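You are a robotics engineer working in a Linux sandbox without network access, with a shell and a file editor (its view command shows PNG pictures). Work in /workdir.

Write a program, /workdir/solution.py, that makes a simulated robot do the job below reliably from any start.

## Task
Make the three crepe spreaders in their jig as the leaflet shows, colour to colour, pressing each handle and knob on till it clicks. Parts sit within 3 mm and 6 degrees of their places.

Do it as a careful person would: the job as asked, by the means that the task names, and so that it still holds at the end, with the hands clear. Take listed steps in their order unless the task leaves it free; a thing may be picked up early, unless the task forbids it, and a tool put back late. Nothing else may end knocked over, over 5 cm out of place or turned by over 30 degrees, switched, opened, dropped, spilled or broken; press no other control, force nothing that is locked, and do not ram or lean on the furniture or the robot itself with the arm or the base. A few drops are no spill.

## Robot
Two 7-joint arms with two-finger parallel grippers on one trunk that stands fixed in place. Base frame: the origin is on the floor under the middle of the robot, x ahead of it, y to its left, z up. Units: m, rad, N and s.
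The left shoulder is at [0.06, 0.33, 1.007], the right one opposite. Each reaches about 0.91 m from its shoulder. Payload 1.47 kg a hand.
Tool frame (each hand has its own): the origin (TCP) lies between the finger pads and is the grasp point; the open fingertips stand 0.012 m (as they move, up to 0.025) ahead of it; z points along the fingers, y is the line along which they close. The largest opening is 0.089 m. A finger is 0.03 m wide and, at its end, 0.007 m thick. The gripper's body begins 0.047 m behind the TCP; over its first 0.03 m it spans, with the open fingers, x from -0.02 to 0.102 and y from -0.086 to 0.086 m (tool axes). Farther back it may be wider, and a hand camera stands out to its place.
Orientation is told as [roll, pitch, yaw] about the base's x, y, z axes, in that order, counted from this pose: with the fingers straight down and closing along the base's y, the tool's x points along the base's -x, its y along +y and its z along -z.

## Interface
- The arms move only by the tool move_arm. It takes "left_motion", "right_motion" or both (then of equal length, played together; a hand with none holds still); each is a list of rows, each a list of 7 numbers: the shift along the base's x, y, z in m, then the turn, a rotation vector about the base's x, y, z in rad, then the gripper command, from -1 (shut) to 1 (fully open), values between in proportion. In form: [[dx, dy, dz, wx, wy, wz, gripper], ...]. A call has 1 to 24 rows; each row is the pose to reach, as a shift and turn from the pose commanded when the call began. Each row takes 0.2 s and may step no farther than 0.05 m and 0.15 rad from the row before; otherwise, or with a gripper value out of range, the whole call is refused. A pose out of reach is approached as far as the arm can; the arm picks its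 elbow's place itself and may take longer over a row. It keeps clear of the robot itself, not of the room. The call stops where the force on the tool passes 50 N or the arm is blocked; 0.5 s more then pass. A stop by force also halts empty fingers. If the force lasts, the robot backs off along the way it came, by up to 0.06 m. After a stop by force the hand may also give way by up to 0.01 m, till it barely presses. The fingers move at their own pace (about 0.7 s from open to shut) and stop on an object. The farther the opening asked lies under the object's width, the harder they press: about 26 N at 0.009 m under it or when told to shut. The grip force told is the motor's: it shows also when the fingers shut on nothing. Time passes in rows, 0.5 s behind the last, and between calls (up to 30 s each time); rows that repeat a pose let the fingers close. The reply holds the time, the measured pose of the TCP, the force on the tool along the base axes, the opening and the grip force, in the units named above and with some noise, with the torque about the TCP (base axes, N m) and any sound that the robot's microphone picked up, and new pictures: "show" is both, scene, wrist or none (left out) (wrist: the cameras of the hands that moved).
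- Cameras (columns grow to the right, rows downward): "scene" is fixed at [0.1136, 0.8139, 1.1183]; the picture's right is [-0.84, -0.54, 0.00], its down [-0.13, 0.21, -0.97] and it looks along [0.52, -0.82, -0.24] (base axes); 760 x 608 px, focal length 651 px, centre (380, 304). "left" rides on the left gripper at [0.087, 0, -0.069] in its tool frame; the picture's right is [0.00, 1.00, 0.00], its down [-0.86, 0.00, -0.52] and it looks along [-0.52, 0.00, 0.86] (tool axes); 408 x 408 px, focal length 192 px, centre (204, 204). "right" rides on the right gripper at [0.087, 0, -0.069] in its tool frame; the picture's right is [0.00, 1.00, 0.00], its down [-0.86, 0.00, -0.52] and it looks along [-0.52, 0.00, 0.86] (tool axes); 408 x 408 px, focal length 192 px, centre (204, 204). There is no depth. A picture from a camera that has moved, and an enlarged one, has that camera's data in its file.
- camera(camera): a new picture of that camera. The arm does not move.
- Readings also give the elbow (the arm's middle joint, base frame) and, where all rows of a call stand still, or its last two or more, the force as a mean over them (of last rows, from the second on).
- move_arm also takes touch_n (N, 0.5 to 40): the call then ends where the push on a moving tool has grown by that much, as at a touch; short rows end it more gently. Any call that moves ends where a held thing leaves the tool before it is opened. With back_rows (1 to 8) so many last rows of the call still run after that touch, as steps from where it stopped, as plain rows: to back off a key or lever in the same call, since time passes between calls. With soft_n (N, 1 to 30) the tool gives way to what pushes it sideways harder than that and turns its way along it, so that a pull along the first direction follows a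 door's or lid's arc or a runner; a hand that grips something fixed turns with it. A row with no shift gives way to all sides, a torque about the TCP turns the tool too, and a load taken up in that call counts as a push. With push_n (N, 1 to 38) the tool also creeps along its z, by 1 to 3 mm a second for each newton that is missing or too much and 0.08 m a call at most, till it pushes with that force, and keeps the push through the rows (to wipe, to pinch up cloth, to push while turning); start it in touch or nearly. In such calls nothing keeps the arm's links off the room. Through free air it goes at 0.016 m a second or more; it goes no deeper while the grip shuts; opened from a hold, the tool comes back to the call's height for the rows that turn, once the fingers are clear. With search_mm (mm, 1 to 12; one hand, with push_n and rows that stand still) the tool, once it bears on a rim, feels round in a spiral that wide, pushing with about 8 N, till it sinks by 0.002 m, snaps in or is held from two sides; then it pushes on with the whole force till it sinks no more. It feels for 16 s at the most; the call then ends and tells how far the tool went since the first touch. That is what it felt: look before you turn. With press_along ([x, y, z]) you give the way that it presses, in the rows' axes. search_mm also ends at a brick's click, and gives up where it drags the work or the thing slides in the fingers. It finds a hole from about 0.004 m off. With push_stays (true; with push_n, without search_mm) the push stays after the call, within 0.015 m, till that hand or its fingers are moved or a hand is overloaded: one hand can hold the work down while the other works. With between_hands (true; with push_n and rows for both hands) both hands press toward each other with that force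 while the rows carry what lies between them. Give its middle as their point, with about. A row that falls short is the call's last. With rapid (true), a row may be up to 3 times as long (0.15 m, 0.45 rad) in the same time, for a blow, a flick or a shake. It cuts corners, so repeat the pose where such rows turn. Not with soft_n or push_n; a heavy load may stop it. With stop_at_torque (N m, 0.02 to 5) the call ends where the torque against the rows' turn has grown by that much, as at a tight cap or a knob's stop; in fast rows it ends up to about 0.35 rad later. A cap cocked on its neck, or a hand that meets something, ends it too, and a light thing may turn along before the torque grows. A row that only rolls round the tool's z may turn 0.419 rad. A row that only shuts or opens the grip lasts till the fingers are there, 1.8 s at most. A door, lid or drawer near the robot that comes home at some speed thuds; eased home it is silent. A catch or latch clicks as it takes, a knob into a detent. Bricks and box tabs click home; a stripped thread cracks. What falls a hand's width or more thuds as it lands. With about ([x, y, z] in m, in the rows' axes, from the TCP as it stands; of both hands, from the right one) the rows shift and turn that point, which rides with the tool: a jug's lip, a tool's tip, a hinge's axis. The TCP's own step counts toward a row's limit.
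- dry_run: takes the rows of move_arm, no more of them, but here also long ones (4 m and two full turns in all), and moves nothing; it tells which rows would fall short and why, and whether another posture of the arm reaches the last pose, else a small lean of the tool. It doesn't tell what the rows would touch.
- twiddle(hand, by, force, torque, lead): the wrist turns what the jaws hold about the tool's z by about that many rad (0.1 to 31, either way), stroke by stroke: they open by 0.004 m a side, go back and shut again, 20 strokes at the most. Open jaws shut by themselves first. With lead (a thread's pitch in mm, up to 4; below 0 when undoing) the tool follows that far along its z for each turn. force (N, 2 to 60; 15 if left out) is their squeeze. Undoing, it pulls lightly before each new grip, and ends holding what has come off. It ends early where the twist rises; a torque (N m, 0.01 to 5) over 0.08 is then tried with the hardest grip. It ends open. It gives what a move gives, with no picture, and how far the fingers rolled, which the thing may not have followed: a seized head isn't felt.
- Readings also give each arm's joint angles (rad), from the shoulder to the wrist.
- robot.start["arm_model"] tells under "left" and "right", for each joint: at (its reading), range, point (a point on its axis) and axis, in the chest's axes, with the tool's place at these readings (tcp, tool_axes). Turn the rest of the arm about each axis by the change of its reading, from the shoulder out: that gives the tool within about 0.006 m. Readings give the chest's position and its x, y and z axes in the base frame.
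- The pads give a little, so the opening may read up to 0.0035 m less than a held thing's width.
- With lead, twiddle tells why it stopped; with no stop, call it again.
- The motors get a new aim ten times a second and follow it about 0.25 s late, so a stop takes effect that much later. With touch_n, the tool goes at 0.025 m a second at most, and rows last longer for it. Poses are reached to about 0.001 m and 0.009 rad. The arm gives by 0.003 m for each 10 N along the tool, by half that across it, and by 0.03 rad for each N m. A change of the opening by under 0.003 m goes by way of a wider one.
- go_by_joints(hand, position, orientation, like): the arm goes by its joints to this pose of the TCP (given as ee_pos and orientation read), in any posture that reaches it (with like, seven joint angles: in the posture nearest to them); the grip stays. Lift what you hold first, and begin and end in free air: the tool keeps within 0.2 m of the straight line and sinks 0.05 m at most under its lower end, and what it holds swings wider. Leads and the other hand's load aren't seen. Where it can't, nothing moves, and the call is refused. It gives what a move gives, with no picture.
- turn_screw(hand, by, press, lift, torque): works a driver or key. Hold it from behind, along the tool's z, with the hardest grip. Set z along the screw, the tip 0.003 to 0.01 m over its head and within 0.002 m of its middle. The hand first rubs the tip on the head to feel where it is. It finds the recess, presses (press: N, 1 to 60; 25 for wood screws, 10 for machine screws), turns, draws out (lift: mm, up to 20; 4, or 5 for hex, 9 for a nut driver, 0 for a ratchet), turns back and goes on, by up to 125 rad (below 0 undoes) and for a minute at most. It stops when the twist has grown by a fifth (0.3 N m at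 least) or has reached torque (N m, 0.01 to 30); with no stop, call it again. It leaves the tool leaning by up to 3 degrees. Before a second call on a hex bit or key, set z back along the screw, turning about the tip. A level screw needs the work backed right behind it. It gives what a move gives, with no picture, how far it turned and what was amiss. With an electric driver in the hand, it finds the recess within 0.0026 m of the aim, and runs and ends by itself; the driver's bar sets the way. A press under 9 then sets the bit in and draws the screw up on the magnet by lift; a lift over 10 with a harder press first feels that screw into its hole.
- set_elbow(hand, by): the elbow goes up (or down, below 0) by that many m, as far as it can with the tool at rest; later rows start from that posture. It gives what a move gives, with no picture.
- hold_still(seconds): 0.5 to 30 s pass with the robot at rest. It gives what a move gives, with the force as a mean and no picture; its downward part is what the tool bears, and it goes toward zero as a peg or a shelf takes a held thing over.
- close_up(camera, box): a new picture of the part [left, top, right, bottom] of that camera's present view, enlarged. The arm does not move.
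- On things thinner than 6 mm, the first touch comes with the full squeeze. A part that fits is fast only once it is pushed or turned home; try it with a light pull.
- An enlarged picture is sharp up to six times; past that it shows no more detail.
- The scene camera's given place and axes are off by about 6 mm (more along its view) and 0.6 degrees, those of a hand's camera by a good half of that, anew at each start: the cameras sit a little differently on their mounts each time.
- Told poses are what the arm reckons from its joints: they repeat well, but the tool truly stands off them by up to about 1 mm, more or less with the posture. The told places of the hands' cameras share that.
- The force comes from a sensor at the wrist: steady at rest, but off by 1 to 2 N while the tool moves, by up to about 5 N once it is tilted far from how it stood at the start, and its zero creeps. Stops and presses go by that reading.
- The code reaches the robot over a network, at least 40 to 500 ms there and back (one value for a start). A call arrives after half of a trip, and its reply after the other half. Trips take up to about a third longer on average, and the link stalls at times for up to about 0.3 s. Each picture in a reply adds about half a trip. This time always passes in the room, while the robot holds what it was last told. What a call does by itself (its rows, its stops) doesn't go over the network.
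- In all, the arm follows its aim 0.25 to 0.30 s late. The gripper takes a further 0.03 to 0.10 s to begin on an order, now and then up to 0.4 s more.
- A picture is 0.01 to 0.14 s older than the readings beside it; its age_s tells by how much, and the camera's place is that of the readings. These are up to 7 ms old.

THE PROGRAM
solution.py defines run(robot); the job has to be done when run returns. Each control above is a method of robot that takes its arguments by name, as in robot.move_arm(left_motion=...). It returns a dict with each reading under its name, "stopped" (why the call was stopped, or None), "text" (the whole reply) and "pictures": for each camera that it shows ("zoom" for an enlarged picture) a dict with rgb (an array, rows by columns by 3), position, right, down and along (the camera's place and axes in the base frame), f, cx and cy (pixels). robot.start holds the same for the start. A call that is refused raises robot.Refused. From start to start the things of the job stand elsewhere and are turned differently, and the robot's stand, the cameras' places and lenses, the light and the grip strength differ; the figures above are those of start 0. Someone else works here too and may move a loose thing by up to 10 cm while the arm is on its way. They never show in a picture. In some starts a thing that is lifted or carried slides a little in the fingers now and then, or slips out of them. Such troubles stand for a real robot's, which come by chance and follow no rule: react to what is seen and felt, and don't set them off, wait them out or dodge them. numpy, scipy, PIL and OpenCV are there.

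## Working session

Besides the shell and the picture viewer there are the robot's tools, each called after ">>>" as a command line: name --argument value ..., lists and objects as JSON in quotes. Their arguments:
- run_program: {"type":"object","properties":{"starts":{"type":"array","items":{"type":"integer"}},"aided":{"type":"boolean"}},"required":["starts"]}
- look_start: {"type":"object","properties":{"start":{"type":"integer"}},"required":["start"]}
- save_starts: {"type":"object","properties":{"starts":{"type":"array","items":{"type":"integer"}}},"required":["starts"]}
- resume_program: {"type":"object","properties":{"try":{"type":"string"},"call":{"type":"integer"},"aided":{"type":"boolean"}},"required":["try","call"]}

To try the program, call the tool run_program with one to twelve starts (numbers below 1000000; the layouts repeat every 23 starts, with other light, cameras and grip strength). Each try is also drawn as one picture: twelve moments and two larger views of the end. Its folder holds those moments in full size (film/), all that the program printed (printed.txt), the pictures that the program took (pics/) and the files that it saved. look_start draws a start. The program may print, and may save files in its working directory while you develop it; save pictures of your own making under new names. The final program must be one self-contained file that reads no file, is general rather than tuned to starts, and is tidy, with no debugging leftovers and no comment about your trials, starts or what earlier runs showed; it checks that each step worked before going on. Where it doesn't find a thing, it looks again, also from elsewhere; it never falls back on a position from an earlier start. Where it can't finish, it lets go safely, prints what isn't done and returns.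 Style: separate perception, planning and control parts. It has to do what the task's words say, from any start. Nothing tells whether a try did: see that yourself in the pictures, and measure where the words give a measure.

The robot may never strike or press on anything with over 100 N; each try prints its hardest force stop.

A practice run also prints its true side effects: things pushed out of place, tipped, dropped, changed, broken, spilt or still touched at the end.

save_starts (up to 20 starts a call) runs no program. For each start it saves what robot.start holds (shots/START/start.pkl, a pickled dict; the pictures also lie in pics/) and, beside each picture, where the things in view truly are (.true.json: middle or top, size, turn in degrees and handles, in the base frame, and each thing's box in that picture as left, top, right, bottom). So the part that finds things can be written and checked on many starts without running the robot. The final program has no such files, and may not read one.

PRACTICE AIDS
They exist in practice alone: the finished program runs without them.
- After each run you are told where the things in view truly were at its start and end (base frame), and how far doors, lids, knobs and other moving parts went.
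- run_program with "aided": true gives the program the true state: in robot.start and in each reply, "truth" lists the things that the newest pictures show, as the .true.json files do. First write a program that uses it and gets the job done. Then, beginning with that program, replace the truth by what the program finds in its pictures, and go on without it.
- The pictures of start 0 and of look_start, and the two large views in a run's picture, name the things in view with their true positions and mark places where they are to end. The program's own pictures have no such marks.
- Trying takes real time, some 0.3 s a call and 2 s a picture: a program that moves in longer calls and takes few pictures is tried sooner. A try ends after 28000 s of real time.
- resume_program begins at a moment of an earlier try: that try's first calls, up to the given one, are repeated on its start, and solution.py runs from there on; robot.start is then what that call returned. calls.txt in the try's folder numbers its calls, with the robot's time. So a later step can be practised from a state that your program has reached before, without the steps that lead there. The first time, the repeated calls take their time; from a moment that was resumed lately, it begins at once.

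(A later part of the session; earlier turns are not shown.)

```bash
cd /workdir && cat src/f_job.py
```

```text
# ======================================================================================
# Control: the job
# ======================================================================================

ATTEMPTS = 21
KNOB_ZOOM = 0.03
PRESSES = (14, 22, 30)
# Where a knob feels for its peg, one place after another: ahead and aside of the aim.
PROBES = 0.001 * np.array([(0, 0), (2, 0), (-2, 0), (0, 2), (0, -2), (3, 2.5), (-3, -2.5), (3, -2.5), (-3, 2.5)])


class Job:
    def __init__(self, robot):
        self.robot, self.world = robot, World()
        self.hands = [Hand(robot, side) for side in ('left', 'right')]
        self.planner = Planner(self.world, self.hands)

    # ---- Getting about -----------------------------------------------------------------

    def room(self, hand):
        if hand.part is None:
            return Room(self.world, hand, hand.asked)
        return Room(self.world, hand, hand.opening, [hand.part], hand.part, hand.hold)

    def take_one_of(self, hand, routes):
        """Follows the first route that the robot finds in reach; tells whether it came to its end."""
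        for route in islice(routes, 4):
            if hand.can_follow(list(route.path)):
                return hand.glide(route)
        return False

    def travel(self, hand, goal):
        return self.take_one_of(hand, self.room(hand).routes(hand.tool, hand.joints, goal))

    def rise(self, hand):
        """Brings a hand above all things: along a line, by its joints, or else feeling its way."""
        for attempt in range(6):
            if hand.tool[2, 3] > OVERHEAD - 0.03:
                return
            room = self.room(hand)
            if attempt or not self.take_one_of(hand, room.ways_up(hand.tool, hand.joints)):
                joints = room.swing_up(hand.joints)
                if joints is None or not hand.swing(joints):
                    hand.feel_to(shifted(hand.tool, 0.05 * Z - 0.01 * attempt * X), force=15)
        raise Setback(f'the {hand.side} hand has no way up')

    def go_home(self, hand):
        if hand.is_at(hand.home):
            return
        self.rise(hand)
        if not self.room(hand).can_swing(hand.joints, hand.home_joints):
            self.travel(hand, pose((0.5, hand.home[1, 3] - 0.1 * hand.outward, 1.12), hand.tool[:3, :3]))
        if not hand.swing(hand.home_joints, hand.home):
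            raise Setback(f'the {hand.side} hand has no way home')

    def swing(self, hand, tool, joints):
        """Brings a hand to a pose above all things, in the given posture, with the other one out of its way."""
        for other in self.hands:
            if other is not hand:
                self.go_home(other)
        self.rise(hand)
        if not self.room(hand).can_swing(hand.joints, joints):
            self.go_home(hand)
        if not hand.swing(joints, tool):
            raise Setback('the arm could not take its posture')

    def come_down(self, hand, approach, opening):
        try:
            self.swing(hand, approach.path[0], approach.postures[0])
            hand.set_opening(opening)
            if not hand.glide(Route(approach.path[1:], approach.postures[1:])):
                raise Setback('the way down was blocked')
        except Setback:
            hand.shunned.append(approach.path[-1])
            raise

    def face(self, thing, point, distance, shown, hands=None):
        """Brings a camera to where it sees a thing at a point, unlike the views shown; gives its hand, or None."""
        options = [(cost + 0.4 * hand.is_at(hand.home), hand, tool) for hand in hands or self.hands
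                   for cost, tool in self.planner.viewpoints(hand, thing, point, distance, shown)]
        for _, hand, tool in sorted(options, key=lambda option: option[0]):
            approach = Room(self.world, hand, FULL_OPENING).approach(tool, hand.easiest(tool[None])[0][0])
            if approach:
                with suppress(Setback):
                    self.come_down(hand, approach, FULL_OPENING)
                    return hand
        return None

    # ---- Finding things ----------------------------------------------------------------

    def first_views(self):
        """Views that need no sideways move, for as long as the walls aren't known."""
        for hand in self.hands:
            yield hand.view_in(self.robot.start)
        for hand in self.hands:
            yield hand.look()
        for lean, hand in product((-0.3 * Y, 0.3 * Y, 0.3 * X), self.hands):
            level = hand.tool
            hand.follow(straight(level, pose(level[:3, 3], turn(-lean * hand.outward) @ level[:3, :3])))
            yield hand.look()
            hand.follow(straight(hand.tool, level))

    def find_jig(self):
        jig = self.world.jig
        for view in self.first_views():
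            found = find_upright(jig, [view], self.world)
            if found and found.count > 70:
                jig.pose = found.pose
                return
        raise Setback("the jig wasn't found")

    def get_ready(self):
        """Finds the jig, brings the hands up, finds the other things and calibrates the cameras."""
        world = self.world
        self.find_jig()
        for hand in self.hands:
            hand.set_home(world)
            hand.follow(straight(hand.tool, shifted(hand.tool, Z * max(OVERHEAD + 0.03 - hand.tool[2, 3], 0.01))))
        for hand in self.hands:
            self.go_home(hand)
        views = self.overlook()
        for hand in self.hands[::-1]:
            shown = []
            for _ in range(5):
                if self.face(world.jig, world.jig.pose[:3, 3] + 0.03 * Z, 0.25, shown, [hand]):
                    shown.append(hand.look())
            own = [view for view in views if view.lens is hand.lens]
            world.jig.pose = calibrate(hand.lens, shown + own, world.jig, world.boxes(without=[world.jig]))
            views += shown
        self.survey(views)
        for part in world.parts:
            if part.pose is None:
                with suppress(Lost):
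                    self.find(part)
        world.place_stand()

    def overlook(self):
        """Surveys the bench from above all things, till everything is found; gives the views."""
        world, views = self.world, []
        for aside, heading, tilt in ((0.28, -0.2, 0.8), (0.36, 0.15, 0.45), (0.12, 0.0, 0.6), (0.08, 0.3, 0.9)):
            for hand in self.hands:
                tool = pose((0.46, world.jig.pose[1, 3] + aside * hand.outward, OVERHEAD + 0.01),
                            attitude(heading * hand.outward, tilt))
                joints = hand.easiest(tool[None])[0][0]
                if self.room(hand).can_swing(hand.home_joints, joints):
                    with suppress(Setback):
                        self.swing(hand, tool, joints)
                        views.append(hand.look())
            self.survey(views)
            if all(thing.pose is not None for thing in (world.leaflet, *world.parts)):
                break
        return views

    def survey(self, views):
        """Updates the loose things from wide views."""
        world = self.world
        found = find_leaflet(views)
        world.leaflet.pose = world.leaflet.pose if found is None else found
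        for part in (*world.handles.values(), *world.bars.values(), *world.knobs.values()):
            found = part.pose is not None and find_again(part, views, world)
            found = found or find_upright(part, views, world)
            if found:
                part.pose = found.pose
            world.place_stand()

    def sight(self, part, point, distance, shown):
        """Looks for a part about a point from a new side; gives the sighting, or None."""
        hand = self.face(part, point, distance, shown)
        if hand is None:
            return None
        view = hand.look()
        shown.append(view)
        found = find_anyhow(part, view, self.world)
        if part.kind == 'knob' and found:
            view = hand.zoom(view, carry(found.pose, part.middle), KNOB_ZOOM)
            found = best_of([fit_turned_knob(part, found.pose, [view], self.world.boxes())])
        return found and Sighting(found.pose, view)

    def find(self, part):
        """Looks for a part, first where it was last seen and then all over the bench."""
        shown = []
        for point in self.planner.lookouts(part):
            first = self.sight(part, point, 0.3, shown)
            for _ in range(3 if first else 0):
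                second = self.sight(part, carry(first.pose, part.middle), 0.22, shown)
                found = second and fit_sightings(part, [first, second], self.world)
                if found is not None:
                    part.pose, part.doubted = found, False
                    return
                first = second or first
        raise Lost("it wasn't found")

    def missing(self, parts):
        """Those of the parts that no look from several sides shows in their places."""
        shown = []
        for _ in range(4):
            hand = parts and self.face(parts[0], carry(self.world.seat(parts[0]), parts[0].middle), 0.27, shown)
            if hand:
                shown.append(hand.look())
                parts = [part for part in parts if not is_seated(part, shown[-1:], self.world)]
        return parts

    # ---- Handling a part ---------------------------------------------------------------

    def take(self, part, goals, any_way=False):
        """Grasps a part so that it can be brought to one of the goals; gives the hand, or None if no grasp does."""
        for _ in range(4):
            pick = self.planner.pick(part, goals, any_way)
            if pick is None:
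                return None
            hand, expected = pick.arm, part.pose
            self.come_down(hand, pick.approach, pick.opening)
            views = [hand.look()]
            found = find_again(part, views, self.world)
            if not found and is_upright(expected):
                found = find_upright(part, views, self.world)
            if not found:
                hand.shunned.append(hand.tool)
                part.doubt()
                raise Setback("it isn't seen where it was")
            part.pose = min(found.pose @ spins(part), key=lambda at: np.linalg.norm(at - expected))
            if part.apart(expected, part.pose) < 0.012:
                self.grasp(hand, part, pick)
                return hand
        raise Setback('it kept moving')

    def grasp(self, hand, part, pick):
        """Goes the last stretch to a part, shuts the fingers on it and lifts it."""
        tool = part.pose @ pick.grip
        if not hand.feel_to(tool) and not hand.is_at(tool, 0.003):
            hand.shunned.append(tool)
            hand.feel_to(pick.approach.path[-1])
            part.doubt()
            raise Setback('the fingers met something')
        hand.settle(tool)
        hand.set_opening(0)
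        hand.part, hand.hold = part, hold_of(part, inverse(part.pose) @ hand.tool)
        if not -0.004 < hand.opening - part.width < 0.007:
            hand.shunned.append(tool)
            self.release(hand)
            part.doubt()
            raise Setback('the fingers missed it')
        hand.follow(straight(hand.tool, shifted(hand.tool, Z * LIFT), 0.012))
        self.check_hold(hand)

    def check_hold(self, hand):
        """Measures how the part lies in the fingers; gives the wide picture."""
        part = hand.part
        hand.check_load()
        views = [hand.look()]
        hand.check_load()
        if part.kind == 'knob':
            views.append(hand.zoom(views[0], carry(part.pose, part.middle), KNOB_ZOOM))
        found = find_held(part, views[-1:], hand.tool @ hand.hold, self.world.boxes(without=[part]))
        if found:
            part.pose, hand.hold = found.pose, inverse(hand.tool) @ found.pose
        elif part.kind != 'knob' or abs(hand.opening - part.width) > 0.004:
            hand.shunned.append(hand.tool)
            raise Setback("it isn't seen in the fingers")
        return views[0]

    def bring(self, hand):
        """Carries the held part to where it overlooks its seat; gives the place and the picture."""
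        part = hand.part
        for _ in range(4):
            place = self.planner.place(hand, part, hand.hold, [self.world.seat(part)], hand.tool, hand.joints)
            if place is None:
                raise Setback("it can't be fitted as it is held")
            hold, arrived = hand.hold, self.travel(hand, place.watch)
            view = self.check_hold(hand)
            if not arrived:
                hand.shunned.append(place.watch)
            elif part.apart(hold, hand.hold) < 0.008:
                return place, view
        raise Setback("it couldn't be brought there")

    def check_base(self, hand, view):
        """Measures anew where the thing is that the held part goes on."""
        part, views = hand.part, [view]
        if part.kind != 'bar':
            views.append(hand.zoom(view, self.world.seat(part)[:3, 3], 0.025))
        found = find_base(part, views, self.world)
        if found:
            self.world.base_of(part).pose = found.pose

    def insert(self, hand):
        """Brings the held part over its seat and puts it in."""
        part, world = hand.part, self.world
        for attempt in range(3):
            place, view = self.bring(hand)
            self.check_base(hand, view)

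            def over(height, spin=place.spin):
                return shifted(world.seat(part) @ spin @ inverse(hand.hold), Z * height)

            hover, hold = ENTRY[part.kind] + 0.005, hand.hold
            arrived = hand.feel_to(over(hover))
            self.check_hold(hand)
            if arrived and part.apart(hold, hand.hold) < 0.004:
                hand.settle(over(hover))
                if self.lower(hand, over(0), attempt):
                    return
            hand.feel_to(shifted(hand.tool, Z * max(over(hover + 0.012)[2, 3] - hand.tool[2, 3], 0.01)), force=15)
            self.check_hold(hand)
        hand.shunned.append(place.watch)
        raise Jammed("it didn't go in")

    def lower(self, hand, seated, attempt):
        """Lowers a bar into its cradles, or presses a handle or knob on; tells whether it is home."""
        part, hand.clicked = hand.part, False
        if part.kind == 'bar':
            hand.feel_down(hand.above(seated) + 0.004, force=5, step=0.0025)
            if hand.above(seated) > 0.003:
                hand.feel_round(9, 3)
            return hand.above(seated) < 0.003
        if part.kind == 'handle':
            hand.feel_round(14, 4 + attempt)
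        else:
            self.feel_for_peg(hand, seated)
        for force in PRESSES:
            if not hand.clicked and -0.004 < hand.above(seated) < 0.0065:
                hand.feel_down(max(hand.above(seated), 0) + 0.002 + force / 2000, force, step=0.002)
        part.clicked = hand.clicked
        return part.clicked

    def feel_for_peg(self, hand, seated):
        """Sets the held knob down lightly at one place after another, till it slips over the peg."""
        ahead = unit(np.cross(Z, seated[:3, 1]))
        for k, (along, aside) in enumerate(PROBES):
            if k:
                clear = shifted(seated, Z * (PEG + 0.003) + ahead * along + np.cross(Z, ahead) * aside)
                hand.follow([shifted(hand.tool, Z * (clear[2, 3] - hand.tool[2, 3]))] * 2 + [clear])
            hand.feel_down(hand.above(seated) - 0.001, force=5, step=0.0015)
            if hand.clicked or hand.above(seated) < 0.0065:
                return

    def release(self, hand):
        """Opens the fingers and draws the hand away from the part."""
        part = hand.part
        part.pose = hand.tool @ hand.hold
        hand.part = None
        for spare in (0.02, 0.008):
            opening = max(hand.opening, part.width) + spare
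            room = Room(self.world, hand, opening, [part])
            if room.of_hand([hand.tool])[0] > 0:
                break
        hand.set_opening(opening)
        paths = [straight(hand.tool, shifted(hand.tool, way * WATCH_DISTANCE), 0.012) for way in ways_out(hand.tool)]
        least = min(room.of_hand([hand.tool])[0], 0) - 0.002
        hand.follow(next((path for path in paths if room.follow(path, hand.joints, least) is not None), paths[0]))

    def set_down(self, hand):
        """Leaves the held part on a free spot, in the handiest attitude that its hold allows, and sees how it rests."""
        part = hand.part
        for goals in self.planner.rests(part, hand.tool @ hand.hold):
            place = self.planner.place(hand, part, hand.hold, goals, hand.tool, hand.joints)
            if place and self.travel(hand, place.watch):
                resting = place.goal @ place.spin @ inverse(hand.hold)
                hand.feel_to(shifted(resting, Z * 0.012))
                hand.feel_down(hand.above(resting) + 0.003, force=4, step=0.002)
                break
            hand.check_load()
        else:
            hand.feel_down(hand.tool[2, 3] - TABLE, force=4, step=0.005)
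        self.release(hand)
        part.doubt()
        self.find(part)

    def rearrange(self, part):
        """Moves a part that can't go to its seat from where it lies, turning it over as far as one grasp can."""
        for goals in self.planner.rests(part, part.pose):
            hand = self.take(part, goals, any_way=True)
            if hand:
                return self.set_down(hand)
        if part.kind == 'knob':
            # In a tight place a knob is taken as a ball, from whichever side has room.
            part.pose = part.turned(part.pose, np.eye(3))
            hand = self.take(part, next(self.planner.rests(part, part.pose)), any_way=True)
            if hand:
                return self.set_down(hand)
        part.doubt()
        raise Lost('no grasp was found')

    # ---- The steps ---------------------------------------------------------------------

    def fit_part(self, part):
        """Takes a part a step nearer to being fitted: all the way, unless it has to be turned over first."""
        world = self.world
        if part.pose is None or part.doubted:
            self.find(part)
        if part.kind != 'bar' or part.apart(part.pose, world.seat(part)) > 0.003:
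            hand = self.take(part, [world.seat(part)])
            if hand is None:
                return self.rearrange(part)
            self.insert(hand)
            self.release(hand)
            if not part.clicked and not is_seated(part, [hand.look()], world) and self.missing([part]):
                part.doubt()
                raise Setback("it isn't seen in its place")
        part.pose, part.fitted = world.seat(part), True

    def free_hands(self):
        """Puts down what a hand still holds after a setback, and notes what has slipped out as lost."""
        for hand in self.hands:
            part = hand.part
            if part is not None:
                with suppress(Setback):
                    hand.check_load()
                    self.set_down(hand)
            if hand.part is not None:
                self.release(hand)
                part.doubt()
                part.pose = None

    def assemble(self):
        """Fits the parts step by step as the leaflet shows; a step is begun only when the one before is whole."""
        world = self.world
        tries = dict.fromkeys(world.parts, 0)
        while True:
            waiting = [part for part in world.parts if not part.fitted]
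            ready = [part for part in waiting if part.kind == waiting[0].kind and tries[part] < ATTEMPTS]
            if not ready:
                return
            part = min(ready, key=lambda part: tries[part] // 5)
            tries[part] += 1
            try:
                self.fit_part(part)
            except Setback as setback:
                print(f'{part}: {setback}')
                tries[part] += ATTEMPTS // 3 * isinstance(setback, Lost)
                self.free_hands()
                if isinstance(setback, Jammed) and part.kind == 'handle' and self.missing([world.base_of(part)]):
                    world.base_of(part).doubt()

    def run(self):
        """Does the job; gives the parts that aren't seen fitted at the end."""
        parts = self.world.parts
        try:
            self.get_ready()
            self.assemble()
            # A knob hides its handle, and can't be in its place without it.
            for part in self.missing([part for part in parts[::-1] if part.fitted and part.kind != 'handle']):
                part.fitted = False
            for hand in self.hands:
                self.go_home(hand)
        except Setback as setback:
            print(setback)
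        return [part for part in parts if not part.fitted]


def run(robot):
    undone = Job(robot).run()
    print('Not done: ' + ', '.join(map(str, undone)) if undone else 'All three spreaders are made.')
```

```bash
cd /workdir && cat dev/pl4.py dev/why.py dev/ed.py dev/drop.py; sed -n 195,216p src/d_plan.py
```

```text
import sys
__name__='x'
exec(open('/workdir/dev/lay.py').read())
JY={0:-.074,1:-.074,2:-.025,3:.077,4:.026,5:.08,6:-.074,7:.026,8:.075,9:.026,10:.075,11:.026,12:.127,13:.08,14:.026,15:-.074,16:-.074,17:.125,18:.026,19:.026,20:-.074,21:.077,22:.026}
def setup(n):
    s=pickle.load(open(f'/workdir/shots/{n}/start.pkl','rb'));w=world_of(n)
    w.jig.pose=pose((.64,JY[n],TABLE));w.leaflet.pose=pose((.792,JY[n]+.366,TABLE))
    arms=[Arm(s,a) for a in('left','right')]
    for a in arms: a.set_home(w); a.tool,a.joints=a.home,a.home_joints
    return w,Planner(w,arms)
tot=[];t0=time.time()
for n in range(int(sys.argv[1]),int(sys.argv[2])):
    w,P=setup(n);out=[]
    for p in w.parts[:6]: p.pose=w.seat(p)
    for part in w.parts[6:]:
        p=P.pick(part,[w.seat(part)])
        if p is None: out.append('none');part.pose=w.seat(part);continue
        tool=part.pose@p.grip;hold=inverse(p.grip);up=shifted(tool,Z*LIFT);q=p.arm.solve(up[None],p.arm.easiest(tool[None])[0],10)[0][0]
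        pl=P.place(p.arm,part,hold,[w.seat(part)],up,q)
        r=next(Room(w,p.arm,part.width,[part],part,hold).routes(up,q,pl.watch))
        pts=np.vstack([up[:3,3],r.path[:,:3,3]]);L=np.linalg.norm(np.diff(pts,axis=0),axis=1);h=pts[1:,2]-.769
        tot.append((L.sum(),L@h,L[h>.12].sum(),len(L),(h>.12).sum()));out.append('%.2f/%.2f/%.2f'%(L.sum(),L[h>.12].sum(),h.max()));part.pose=w.seat(part)
    print(n,*out,flush=True)
print(np.mean(tot,0),time.time()-t0)
exec(open('/workdir/dev/vw.py').read())
# why.py RUN VIEW 'colour kind' x y z [zx zy zz]
V=loadviews(sys.argv[1]);v=V[int(sys.argv[2])];w=world_at(v);part=thing(w,sys.argv[3])
arms=[Arm(_s,a) for a in('left','right')]
for a in arms: a.set_home(w); a.tool,a.joints=a.home,a.home_joints
P=Planner(w,arms)
print(part.pose[:3,3],part.pose[:3,2],'leaflet',w.leaflet.pose[:3,3],heading_of(w.leaflet.pose[:3,0]),'jig',w.jig.pose[:3,3])
def ht(T):
    f=np.cross(Z,T[:3,1]); return np.round([heading_of(f),np.arctan2(T[:3,2]@unit(f),-T[2,2]),T[2,1]],2)
def report():
    S=styles(part,True);turns=spins(part)
    for arm in arms:
        tools=np.array([part.pose@t@s.grip for s in S for t in turns]);ops=np.repeat([s.opening for s in S],len(turns))
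        gap=np.full(len(tools),-1.);hgt=gap.copy()
        for o in set(ops):
            R=Room(w,arm,o,[part]);k=np.flatnonzero((ops==o)&R.over_table(tools))
            for j in range(0,len(k),2000): gap[k[j:j+2000]],hgt[k[j:j+2000]]=R.gaps(balls_at(tools[k[j:j+2000]],R.hand))
        k=np.argsort(-gap)[:1500];q,ok=arm.easiest(tools[k]);sl=arm.slack(q);rm=R.of_arm(q)
        print(arm.side,len(tools),'free',(gap>0).sum(),'free&reach',((gap[k]>0)&ok).sum(),'&slack',((gap[k]>0)&ok&(sl>.08)).sum(),'&armroom',((gap[k]>0)&ok&(sl>.08)&(rm>0)).sum())
        good=ok&(sl>.08)&(rm>0)
        for j in np.flatnonzero(good)[:4]: print('   gap %.4f'%gap[k[j]],ht(tools[k[j]]),'op',round(ops[k[j]],3),'slack %.2f arm %.3f'%(sl[j],rm[j]),tools[k[j]][:3,3])
        for j in np.flatnonzero((gap[k]>0)&~good)[:3]: print('   BAD gap %.4f'%gap[k[j]],ht(tools[k[j]]),ok[j],'slack %.2f arm %.3f'%(sl[j],rm[j]))
if __name__=='__main__':
    report()
    if part.kind=='knob' and not is_upright(part.pose):
        part.pose=part.turned(part.pose,np.eye(3));print('ball');report()
def sub(f,a,b):
    s=open(f).read(); assert s.count(a)==1,(f,a,s.count(a)); open(f,'w').write(s.replace(a,b))
A,B,C,P,H,J,D=('/workdir/src/'+n+'.py' for n in ('a_head','b_shapes','c_percept','d_plan','e_hand','f_job','z_dev'))

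# ---- DEV ONLY: let go of parts at random, to practise recovering them ----
_P = {'bar': 0.35, 'handle': 0.3, 'knob': 0.3}
_seen = set(); _rng = []
_travel = Job.travel
def _tr(self, hand, goal):
    part = hand.part
    if not _rng: _rng.append(np.random.default_rng(int(np.asarray(self.robot.start['pictures']['left']['rgb'], np.int64).sum())))
    rng = _rng[0]
    if part is not None and part not in _seen:
        _seen.add(part)
        if rng.random() < _P[part.kind]:
            for route in islice(self.room(hand).routes(hand.tool, hand.joints, goal), 4):
                path = route.path
                if hand.can_follow(list(path)):
                    k = int(rng.integers(0, len(path)))
                    if not hand.glide(Route(path[:k + 1], route.postures[:k + 1])): return False
                    _log('DROP', part, k, len(path), hand.tool[:3, 3]); _print(f"[{_STATE['t']:.0f}] (let go of {part})")
                    hand.asked = part.width + 0.016
                    hand.follow([hand.tool] * 3)
                    hand.asked = 0
                    hand.follow([hand.tool] * 3)
                    return False
    return _travel(self, hand, goal)
Job.travel = _tr
    """Tells how much room an arm has, with its fingers at some opening and perhaps a part in them."""

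    def __init__(self, world, arm, opening, without=(), part=None, hold=None):
        self.arm = arm
        # A held part may slide in the fingers, so it is given a wider berth where there is one.
        self.berths = (0.025,) if part is None else (0.042, 0.025)
        fingers, body = gripper_balls(opening)
        self.hand = np.vstack([fingers + (0, 0, 0, 0.001), body + (0, 0, 0, 0.005)])
        if part is not None:
            self.hand = np.vstack([self.hand, balls_at(hold[None], part.shape.balls)[0]])
        idle = -arm.outward
        other_arm = box((0, home_of(world, idle)[1, 3] - 0.1 * idle, 1.06), (0.55, 0.6 * idle, 1.6))
        self.things = Boxes(world.boxes(without) + world.walls() + [other_arm])
        self.trunk = Boxes([box((-0.3, -0.4, 0), (0.13, 0.4, 1.07))])

    def gaps(self, balls, trunk=True):
        """For each set of balls, the least gap to the things and to the table."""
        centres, radii = balls[..., :3].reshape(-1, 3), balls[..., 3]
        away = np.concatenate([self.things.distance(centres[k:k + 5000]) for k in range(0, len(centres), 5000)])
        if trunk:
            away = np.minimum(away, self.trunk.distance(centres))
        return (away.reshape(radii.shape) - radii).min(1), (balls[..., 2] - radii).min(1) - TABLE
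```

```bash
cd /workdir && cat src/b_shapes.py
```

```text
# ======================================================================================
# Shapes
#
# A part's z points up when it is assembled, and its origin is where it meets the part
# below: the middle of a bar's top, a handle's lower shoulder, a knob's base.
# ======================================================================================

RED, GREEN, BLUE, WOOD, DARK = range(5)
COLOURS = {RED: 'red', GREEN: 'green', BLUE: 'blue'}

TABLE = 0.74
BENCH_HALF = (0.4, 0.6)
BOARD = 0.012
BOARD_HALF = (0.115, 0.135)
CRADLE_TOP = 0.026
SLOT = {RED: 0.085, GREEN: 0.0, BLUE: -0.085}
STAND_HALF = (0.08, 0.03)
STAND_TOP = 0.022
LEAFLET_WIDTH, LEAFLET_HEIGHT, LEAFLET_LEAN = 0.427, 0.295, 0.43

BAR_WIDTH, BAR_HEIGHT = 0.022, 0.020
BAR_LENGTH = {RED: 0.12, GREEN: 0.15, BLUE: 0.18}
HOLE_RADIUS = {RED: 0.0041, GREEN: 0.0051, BLUE: 0.0061}
DOT_RADIUS, DOT_INSET = 0.0055, 0.014

HANDLE_LENGTH = {RED: 0.12, GREEN: 0.14, BLUE: 0.16}
HANDLE_RADIUS = {RED: 0.0065, GREEN: 0.0075, BLUE: 0.0085}
TENON, PEG = 0.012, 0.010
BAND = (0.034, 0.018)

KNOB_PROFILE = ((0.0, 0.0094), (0.003, 0.0115), (0.009, 0.013), (0.019, 0.013),
                (0.024, 0.0114), (0.0275, 0.0079), (0.029, 0.0036))
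KNOB_RADIUS, KNOB_HEIGHT, KNOB_MIDDLE = 0.013, 0.029, 0.0145

FULL_OPENING = 0.0888
CAMERA_MOUNT = np.array([0.087, 0, -0.069])

Ring = namedtuple('Ring', 'points tangent inward facing paint')


class Shape:
    """What is known of a thing before it is seen, in its own frame.

    pieces   convex point sets with their paint; together they give the outline
    rings    painted or drilled circles on the surface
    band     (low z, high z, paint) of a stretch of the outline with another paint
    anchors  (point, paint): the middles of its patches of colour
    probes   (x, y, z, radius, paint): points for a quick test of a guessed pose
    boxes    the room it takes as an obstacle
    balls    (x, y, z, radius): the room it takes when it is carried
    glossy   whether its rim, seen from close by, mirrors the room and shows no colour of its own
    """

    def __init__(self, pieces=(), rings=(), band=None, anchors=(), probes=(), boxes=(), balls=(), glossy=False):
        self.pieces, self.rings, self.band, self.glossy = list(pieces), list(rings), band, glossy
        self.anchors = [(np.array(point, float), paint) for point, paint in anchors]
        self.probes = np.array(probes, float).reshape(-1, 5)
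        self.boxes = list(boxes)
        self.balls = np.array(balls, float).reshape(-1, 4)


def spokes(count):
    angles = np.arange(count) * 2 * np.pi / count
    return np.column_stack([np.cos(angles), np.sin(angles), np.zeros(count)])


def lathe(profile):
    return np.vstack([spokes(48) * radius + Z * z for z, radius in profile])


def flat_ring(centre, radius, paint, facing=Z):
    out = spokes(24)
    return Ring(out * radius + centre, np.cross(Z, out), -out, np.tile(facing, (24, 1)), paint)


def round_ring(z, radius, inward, paint):
    out = spokes(48)
    return Ring(out * radius + Z * z, np.cross(Z, out), np.tile(inward, (48, 1)), out, paint)


def bar_shape(colour):
    half = np.array([BAR_LENGTH[colour], BAR_WIDTH, BAR_HEIGHT]) / 2
    middle, edge = -Z * half[2], 0.002
    ball = unit(np.array([d for d in product((0, 1, 2), repeat=3) if any(d)], float))
    body = np.vstack([(half - edge + edge * ball) * signs for signs in product((-1, 1), repeat=3)])
    dots = [X * side * (half[0] - DOT_INSET) for side in (-1, 1)]
    spine = np.linspace(0.014, half[0] - 0.026, 4)
    return Shape(
        pieces=[(body + middle, WOOD)],
        rings=[flat_ring(dot, DOT_RADIUS, colour) for dot in dots]
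        + [flat_ring(-0.0015 * Z, HOLE_RADIUS[colour], DARK)],
        anchors=[(dots[1], colour)],
        probes=[(*dot, 0, colour) for dot in dots for _ in range(4)]
        + [(side * x, 0, -0.006, 0.012, WOOD) for x in spine for side in (-1, 1)],
        boxes=[(pose(middle), half)],
        balls=[(x, y, z, 0.005) for x in np.linspace(0.004 - half[0], half[0] - 0.004, 19)
               for y in (-0.0065, 0.0065) for z in (-0.015, -0.005)])


def handle_shape(colour):
    length, radius = HANDLE_LENGTH[colour], HANDLE_RADIUS[colour]
    tenon, peg = radius - 0.0027, radius - 0.0035
    low, high = length - BAND[0], length - BAND[1]
    spine = [*np.linspace(0.005, low - 0.008, 10), length - 0.011, length - 0.005]
    return Shape(
        pieces=[(lathe([(0, radius), (length, radius)]), WOOD),
                (lathe([(-TENON, tenon - 0.001), (0.0015 - TENON, tenon), (0, tenon)]), WOOD),
                (lathe([(length, peg), (length + PEG - 0.0015, peg), (length + PEG, peg - 0.001)]), WOOD)],
        rings=[round_ring(low, radius, Z, colour), round_ring(high, radius, -Z, colour)],
        band=(low, high, colour),
        anchors=[(Z * (low + high) / 2, colour)],
        probes=[(0, 0, z, radius, WOOD) for z in spine]
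        + [(0, 0, z, 0, colour) for z in np.linspace(low + 0.004, high - 0.004, 3)],
        boxes=[box((-radius, -radius, -TENON), (radius, radius, length + PEG))],
        balls=[(0, 0, z, radius) for z in np.linspace(radius, length + PEG - radius, 16)]
        + [(0, 0, tenon - TENON, tenon)])


def knob_shape(colour):
    return Shape(
        pieces=[(lathe(KNOB_PROFILE), colour)],
        anchors=[(Z * KNOB_MIDDLE, colour)],
        probes=[(*(0.008 * spoke + Z * KNOB_MIDDLE), 0, colour) for spoke in spokes(8)],
        boxes=[box((-0.012, -0.012, 0), (0.012, 0.012, KNOB_HEIGHT))],
        balls=[(0, 0, z, KNOB_RADIUS) for z in (KNOB_RADIUS, KNOB_HEIGHT - KNOB_RADIUS)],
        glossy=True)


def jig_shape():
    """A board with a U-shaped cradle for each end of each bar; origin on the table, x along the bars."""
    pieces, anchors, probes = [], [], []
    boxes = [box((-BOARD_HALF[0], -BOARD_HALF[1], 0), (*BOARD_HALF, BOARD))]
    width, side_wall, end_wall, depth, chamfer = 0.0187, 0.007, 0.0087, 0.0293, 0.0025

    def section(wall):
        return [(0, BOARD), (0, CRADLE_TOP), (wall - chamfer, CRADLE_TOP),
                (wall, CRADLE_TOP - chamfer), (wall, BOARD)]

    for colour, end in product(COLOURS, (-1, 1)):
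        x, y = BAR_LENGTH[colour] / 2 + 0.0093, SLOT[colour]
        walls = [[(end * (x - d), y + side * width, z) for side in (-1, 1) for d, z in section(end_wall)]]
        walls += [[(end * (x - e), y + side * (width - d), z)
                   for e in (end_wall, depth) for d, z in section(side_wall)] for side in (-1, 1)]
        for wall in map(np.array, walls):
            pieces.append((wall, colour))
            boxes.append(box(wall.min(0), wall.max(0)))
            probes.append((*wall.mean(0), 0, colour))
        anchors.append(((end * (x - 0.012), y, 0.021), colour))
    return Shape(pieces=pieces, anchors=anchors, probes=probes, boxes=boxes)


def leaflet_shape():
    """A card that leans back along x; origin in the middle of its lower edge."""
    face = pose(rotation=turn(Y * LEAFLET_LEAN))
    card = box((-0.002, -LEAFLET_WIDTH / 2, 0), (0.03, LEAFLET_WIDTH / 2, LEAFLET_HEIGHT))
    foot = box((0.02, -LEAFLET_WIDTH / 2, 0), (0.16, LEAFLET_WIDTH / 2, 0.03))
    return Shape(boxes=placed(face, [card]) + [foot])


def stand_shape():
    return Shape(boxes=[box((-STAND_HALF[0], -STAND_HALF[1], 0), (*STAND_HALF, STAND_TOP))])


def fingertip(opening):
    """How far the fingertips stand ahead of the TCP."""
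    return float(np.interp(opening, (0, 0.022, 0.044, 0.066, 0.089), (0.0245, 0.0245, 0.023, 0.019, 0.012)))


def gripper_boxes(opening):
    """The parts of a gripper that its own camera sees, in the tool frame."""
    inner, tip = opening / 2 - 0.0007, fingertip(opening)
    boxes = [box((-0.026, -0.052, -0.09), (0.029, 0.052, -0.046))]
    for side in (-1, 1):
        boxes.append(box((-0.016, side * inner, tip - 0.04), (0.016, side * (inner + 0.013), tip + 0.001)))
        boxes.append(box((-0.013, side * (inner + 0.002), -0.05), (0.013, side * (inner + 0.05), tip - 0.034)))
    return boxes


def gripper_balls(opening):
    """Balls that fill a gripper, in the tool frame: those of the fingers, and all others."""
    inner, tip = opening / 2, fingertip(opening)
    knuckle = 0.052 + 0.42 * opening
    fingers, body = [], []
    for side in (-1, 1):
        fingers += [(x, side * (inner + 0.0035), tip - z, 0.0035)
                    for x in np.linspace(-0.0115, 0.0115, 5) for z in (0.0035, 0.01, 0.018, 0.027, 0.036)]
        fingers += [(x, side * (inner + y), tip - 0.001, 0.001) for x in (-0.014, 0.014) for y in (0.001, 0.006)]
        fingers += [(x, side * (inner + 0.008), tip - z, 0.005) for x in (-0.004, 0.004) for z in (0.012, 0.022, 0.032)]
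        body += [(0, side * y, z, 0.01) for y, z in np.linspace(
            (inner + 0.012, tip - 0.043), (knuckle - 0.01, tip - 0.072), 4)]
    body += [(0, y, -0.07, 0.026) for y in (-0.028, -0.01, 0.01, 0.028)]
    body += [(x, y, -0.057, 0.011) for x in (-0.015, 0.015) for y in (-0.04, -0.02, 0, 0.02, 0.04)]
    body += [(0, y, z, 0.036) for y in (-0.016, 0.016) for z in (-0.095, -0.125)]
    body += [(0, 0, -0.165, 0.045), (0, 0.045, -0.165, 0.014), (0, -0.045, -0.165, 0.014), (0, 0, -0.205, 0.046)]
    body += [(-0.05, y, z, 0.016) for y in (-0.009, 0.009) for z in (-0.09, -0.11)]
    body += [(0.092, 0, -0.08, 0.023), (0.07, 0, -0.098, 0.01), (0.05, 0, -0.112, 0.01)]
    return np.array(fingers), np.array(body)


class Thing:
    """A thing on the table, and its pose (None if that isn't known). A doubted pose only counts as an obstacle."""

    def __init__(self, kind, shape, colour=None):
        self.kind, self.shape, self.colour = kind, shape, colour
        self.pose = None
        self.last_seen = np.array([0.6, 0.0, TABLE])
        self.doubted = self.fitted = self.clicked = False

    def __str__(self):
        return self.kind if self.colour is None else f'{COLOURS[self.colour]} {self.kind}'

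    @property
    def middle(self):
        """The middle of the thing in its own frame."""
        return self.shape.boxes[0][0][:3, 3]

    @property
    def width(self):
        return {'bar': BAR_WIDTH, 'handle': 2 * HANDLE_RADIUS[self.colour], 'knob': 2 * KNOB_RADIUS}[self.kind]

    def doubt(self):
        """Notes that the thing has to be looked for before it is handled again."""
        self.last_seen, self.doubted, self.fitted = carry(self.pose, self.middle), True, False

    def turned(self, at, rotation):
        """The pose with the thing's middle where it is at another, and the given rotation."""
        return pose(carry(at, self.middle), rotation) @ pose(-self.middle)

    def lying(self, rotation, height):
        """The pose in which the thing, so turned, rests at a height with its middle over the origin."""
        frame = self.turned(pose(-self.middle), rotation)
        lowest = (carry(frame, self.shape.balls[:, :3])[:, 2] - self.shape.balls[:, 3]).min()
        return shifted(frame, Z * (height - lowest))

    def rolls(self):
        """The quarter turns of a bar about its length."""
        return [self.turned(np.eye(4), turn(X * k * np.pi / 2)) for k in range(4)]

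    def apart(self, a, b):
        """How far the thing's ends move between two poses, not counting turns that leave it the same."""
        half = self.shape.boxes[0][1]
        ends = self.middle + np.outer((-1, 1), np.eye(3)[half.argmax()] * half.max())
        orders = (ends, ends[::-1]) if self.kind == 'bar' else (ends,)
        moved = min(np.linalg.norm(carry(a, ends) - carry(b, order), axis=1).max() for order in orders)
        return max(moved, np.linalg.norm(a[:3, 2] - b[:3, 2]) * half.min())


class World:
    def __init__(self):
        self.jig = Thing('jig', jig_shape())
        self.leaflet = Thing('leaflet', leaflet_shape())
        self.stand = Thing('stand', stand_shape())
        self.bars = {c: Thing('bar', bar_shape(c), c) for c in COLOURS}
        self.handles = {c: Thing('handle', handle_shape(c), c) for c in COLOURS}
        self.knobs = {c: Thing('knob', knob_shape(c), c) for c in COLOURS}
        self.parts = [*self.bars.values(), *self.handles.values(), *self.knobs.values()]

    def boxes(self, without=()):
        return [item for thing in (self.jig, self.leaflet, self.stand, *self.parts)
                if thing.pose is not None and thing not in without
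                for item in placed(thing.pose, thing.shape.boxes)]

    def place_stand(self):
        """Notes the stand under the three handles, while they still make a row in it."""
        if all(handle.pose is not None for handle in self.handles.values()):
            feet = sorted((handle.pose[:2, 3] for handle in self.handles.values()), key=lambda foot: foot[1])
            self.stand.pose = pose((*np.mean(feet, 0), TABLE), turn(Z * heading_of(feet[-1] - feet[0])))

    def bench(self):
        """The low and high corners of the bench's top; the jig is screwed to its middle."""
        middle = self.jig.pose[:2, 3]
        return middle - BENCH_HALF, middle + BENCH_HALF

    def on_bench(self, points):
        low, high = self.bench()
        return ((points[:, :2] > low) & (points[:, :2] < high)).all(1)

    def walls(self):
        """The walls along the bench's right and far sides."""
        (_, right), (far, _) = self.bench()
        return [box((-1, right - 1, 0), (2, right, 2)), box((far, -2, 0), (far + 1, 2, 2))]

    def base_of(self, part):
        """The thing that a part is fitted to."""
        return {'bar': self.jig, 'handle': self.bars[part.colour], 'knob': self.handles[part.colour]}[part.kind]

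    def seat(self, part):
        """Where a part belongs, given where the thing below it is."""
        offset = {'bar': (0, SLOT[part.colour], BOARD + BAR_HEIGHT), 'handle': (0, 0, 0),
                  'knob': (0, 0, HANDLE_LENGTH[part.colour])}[part.kind]
        return self.base_of(part).pose @ pose(offset)
```

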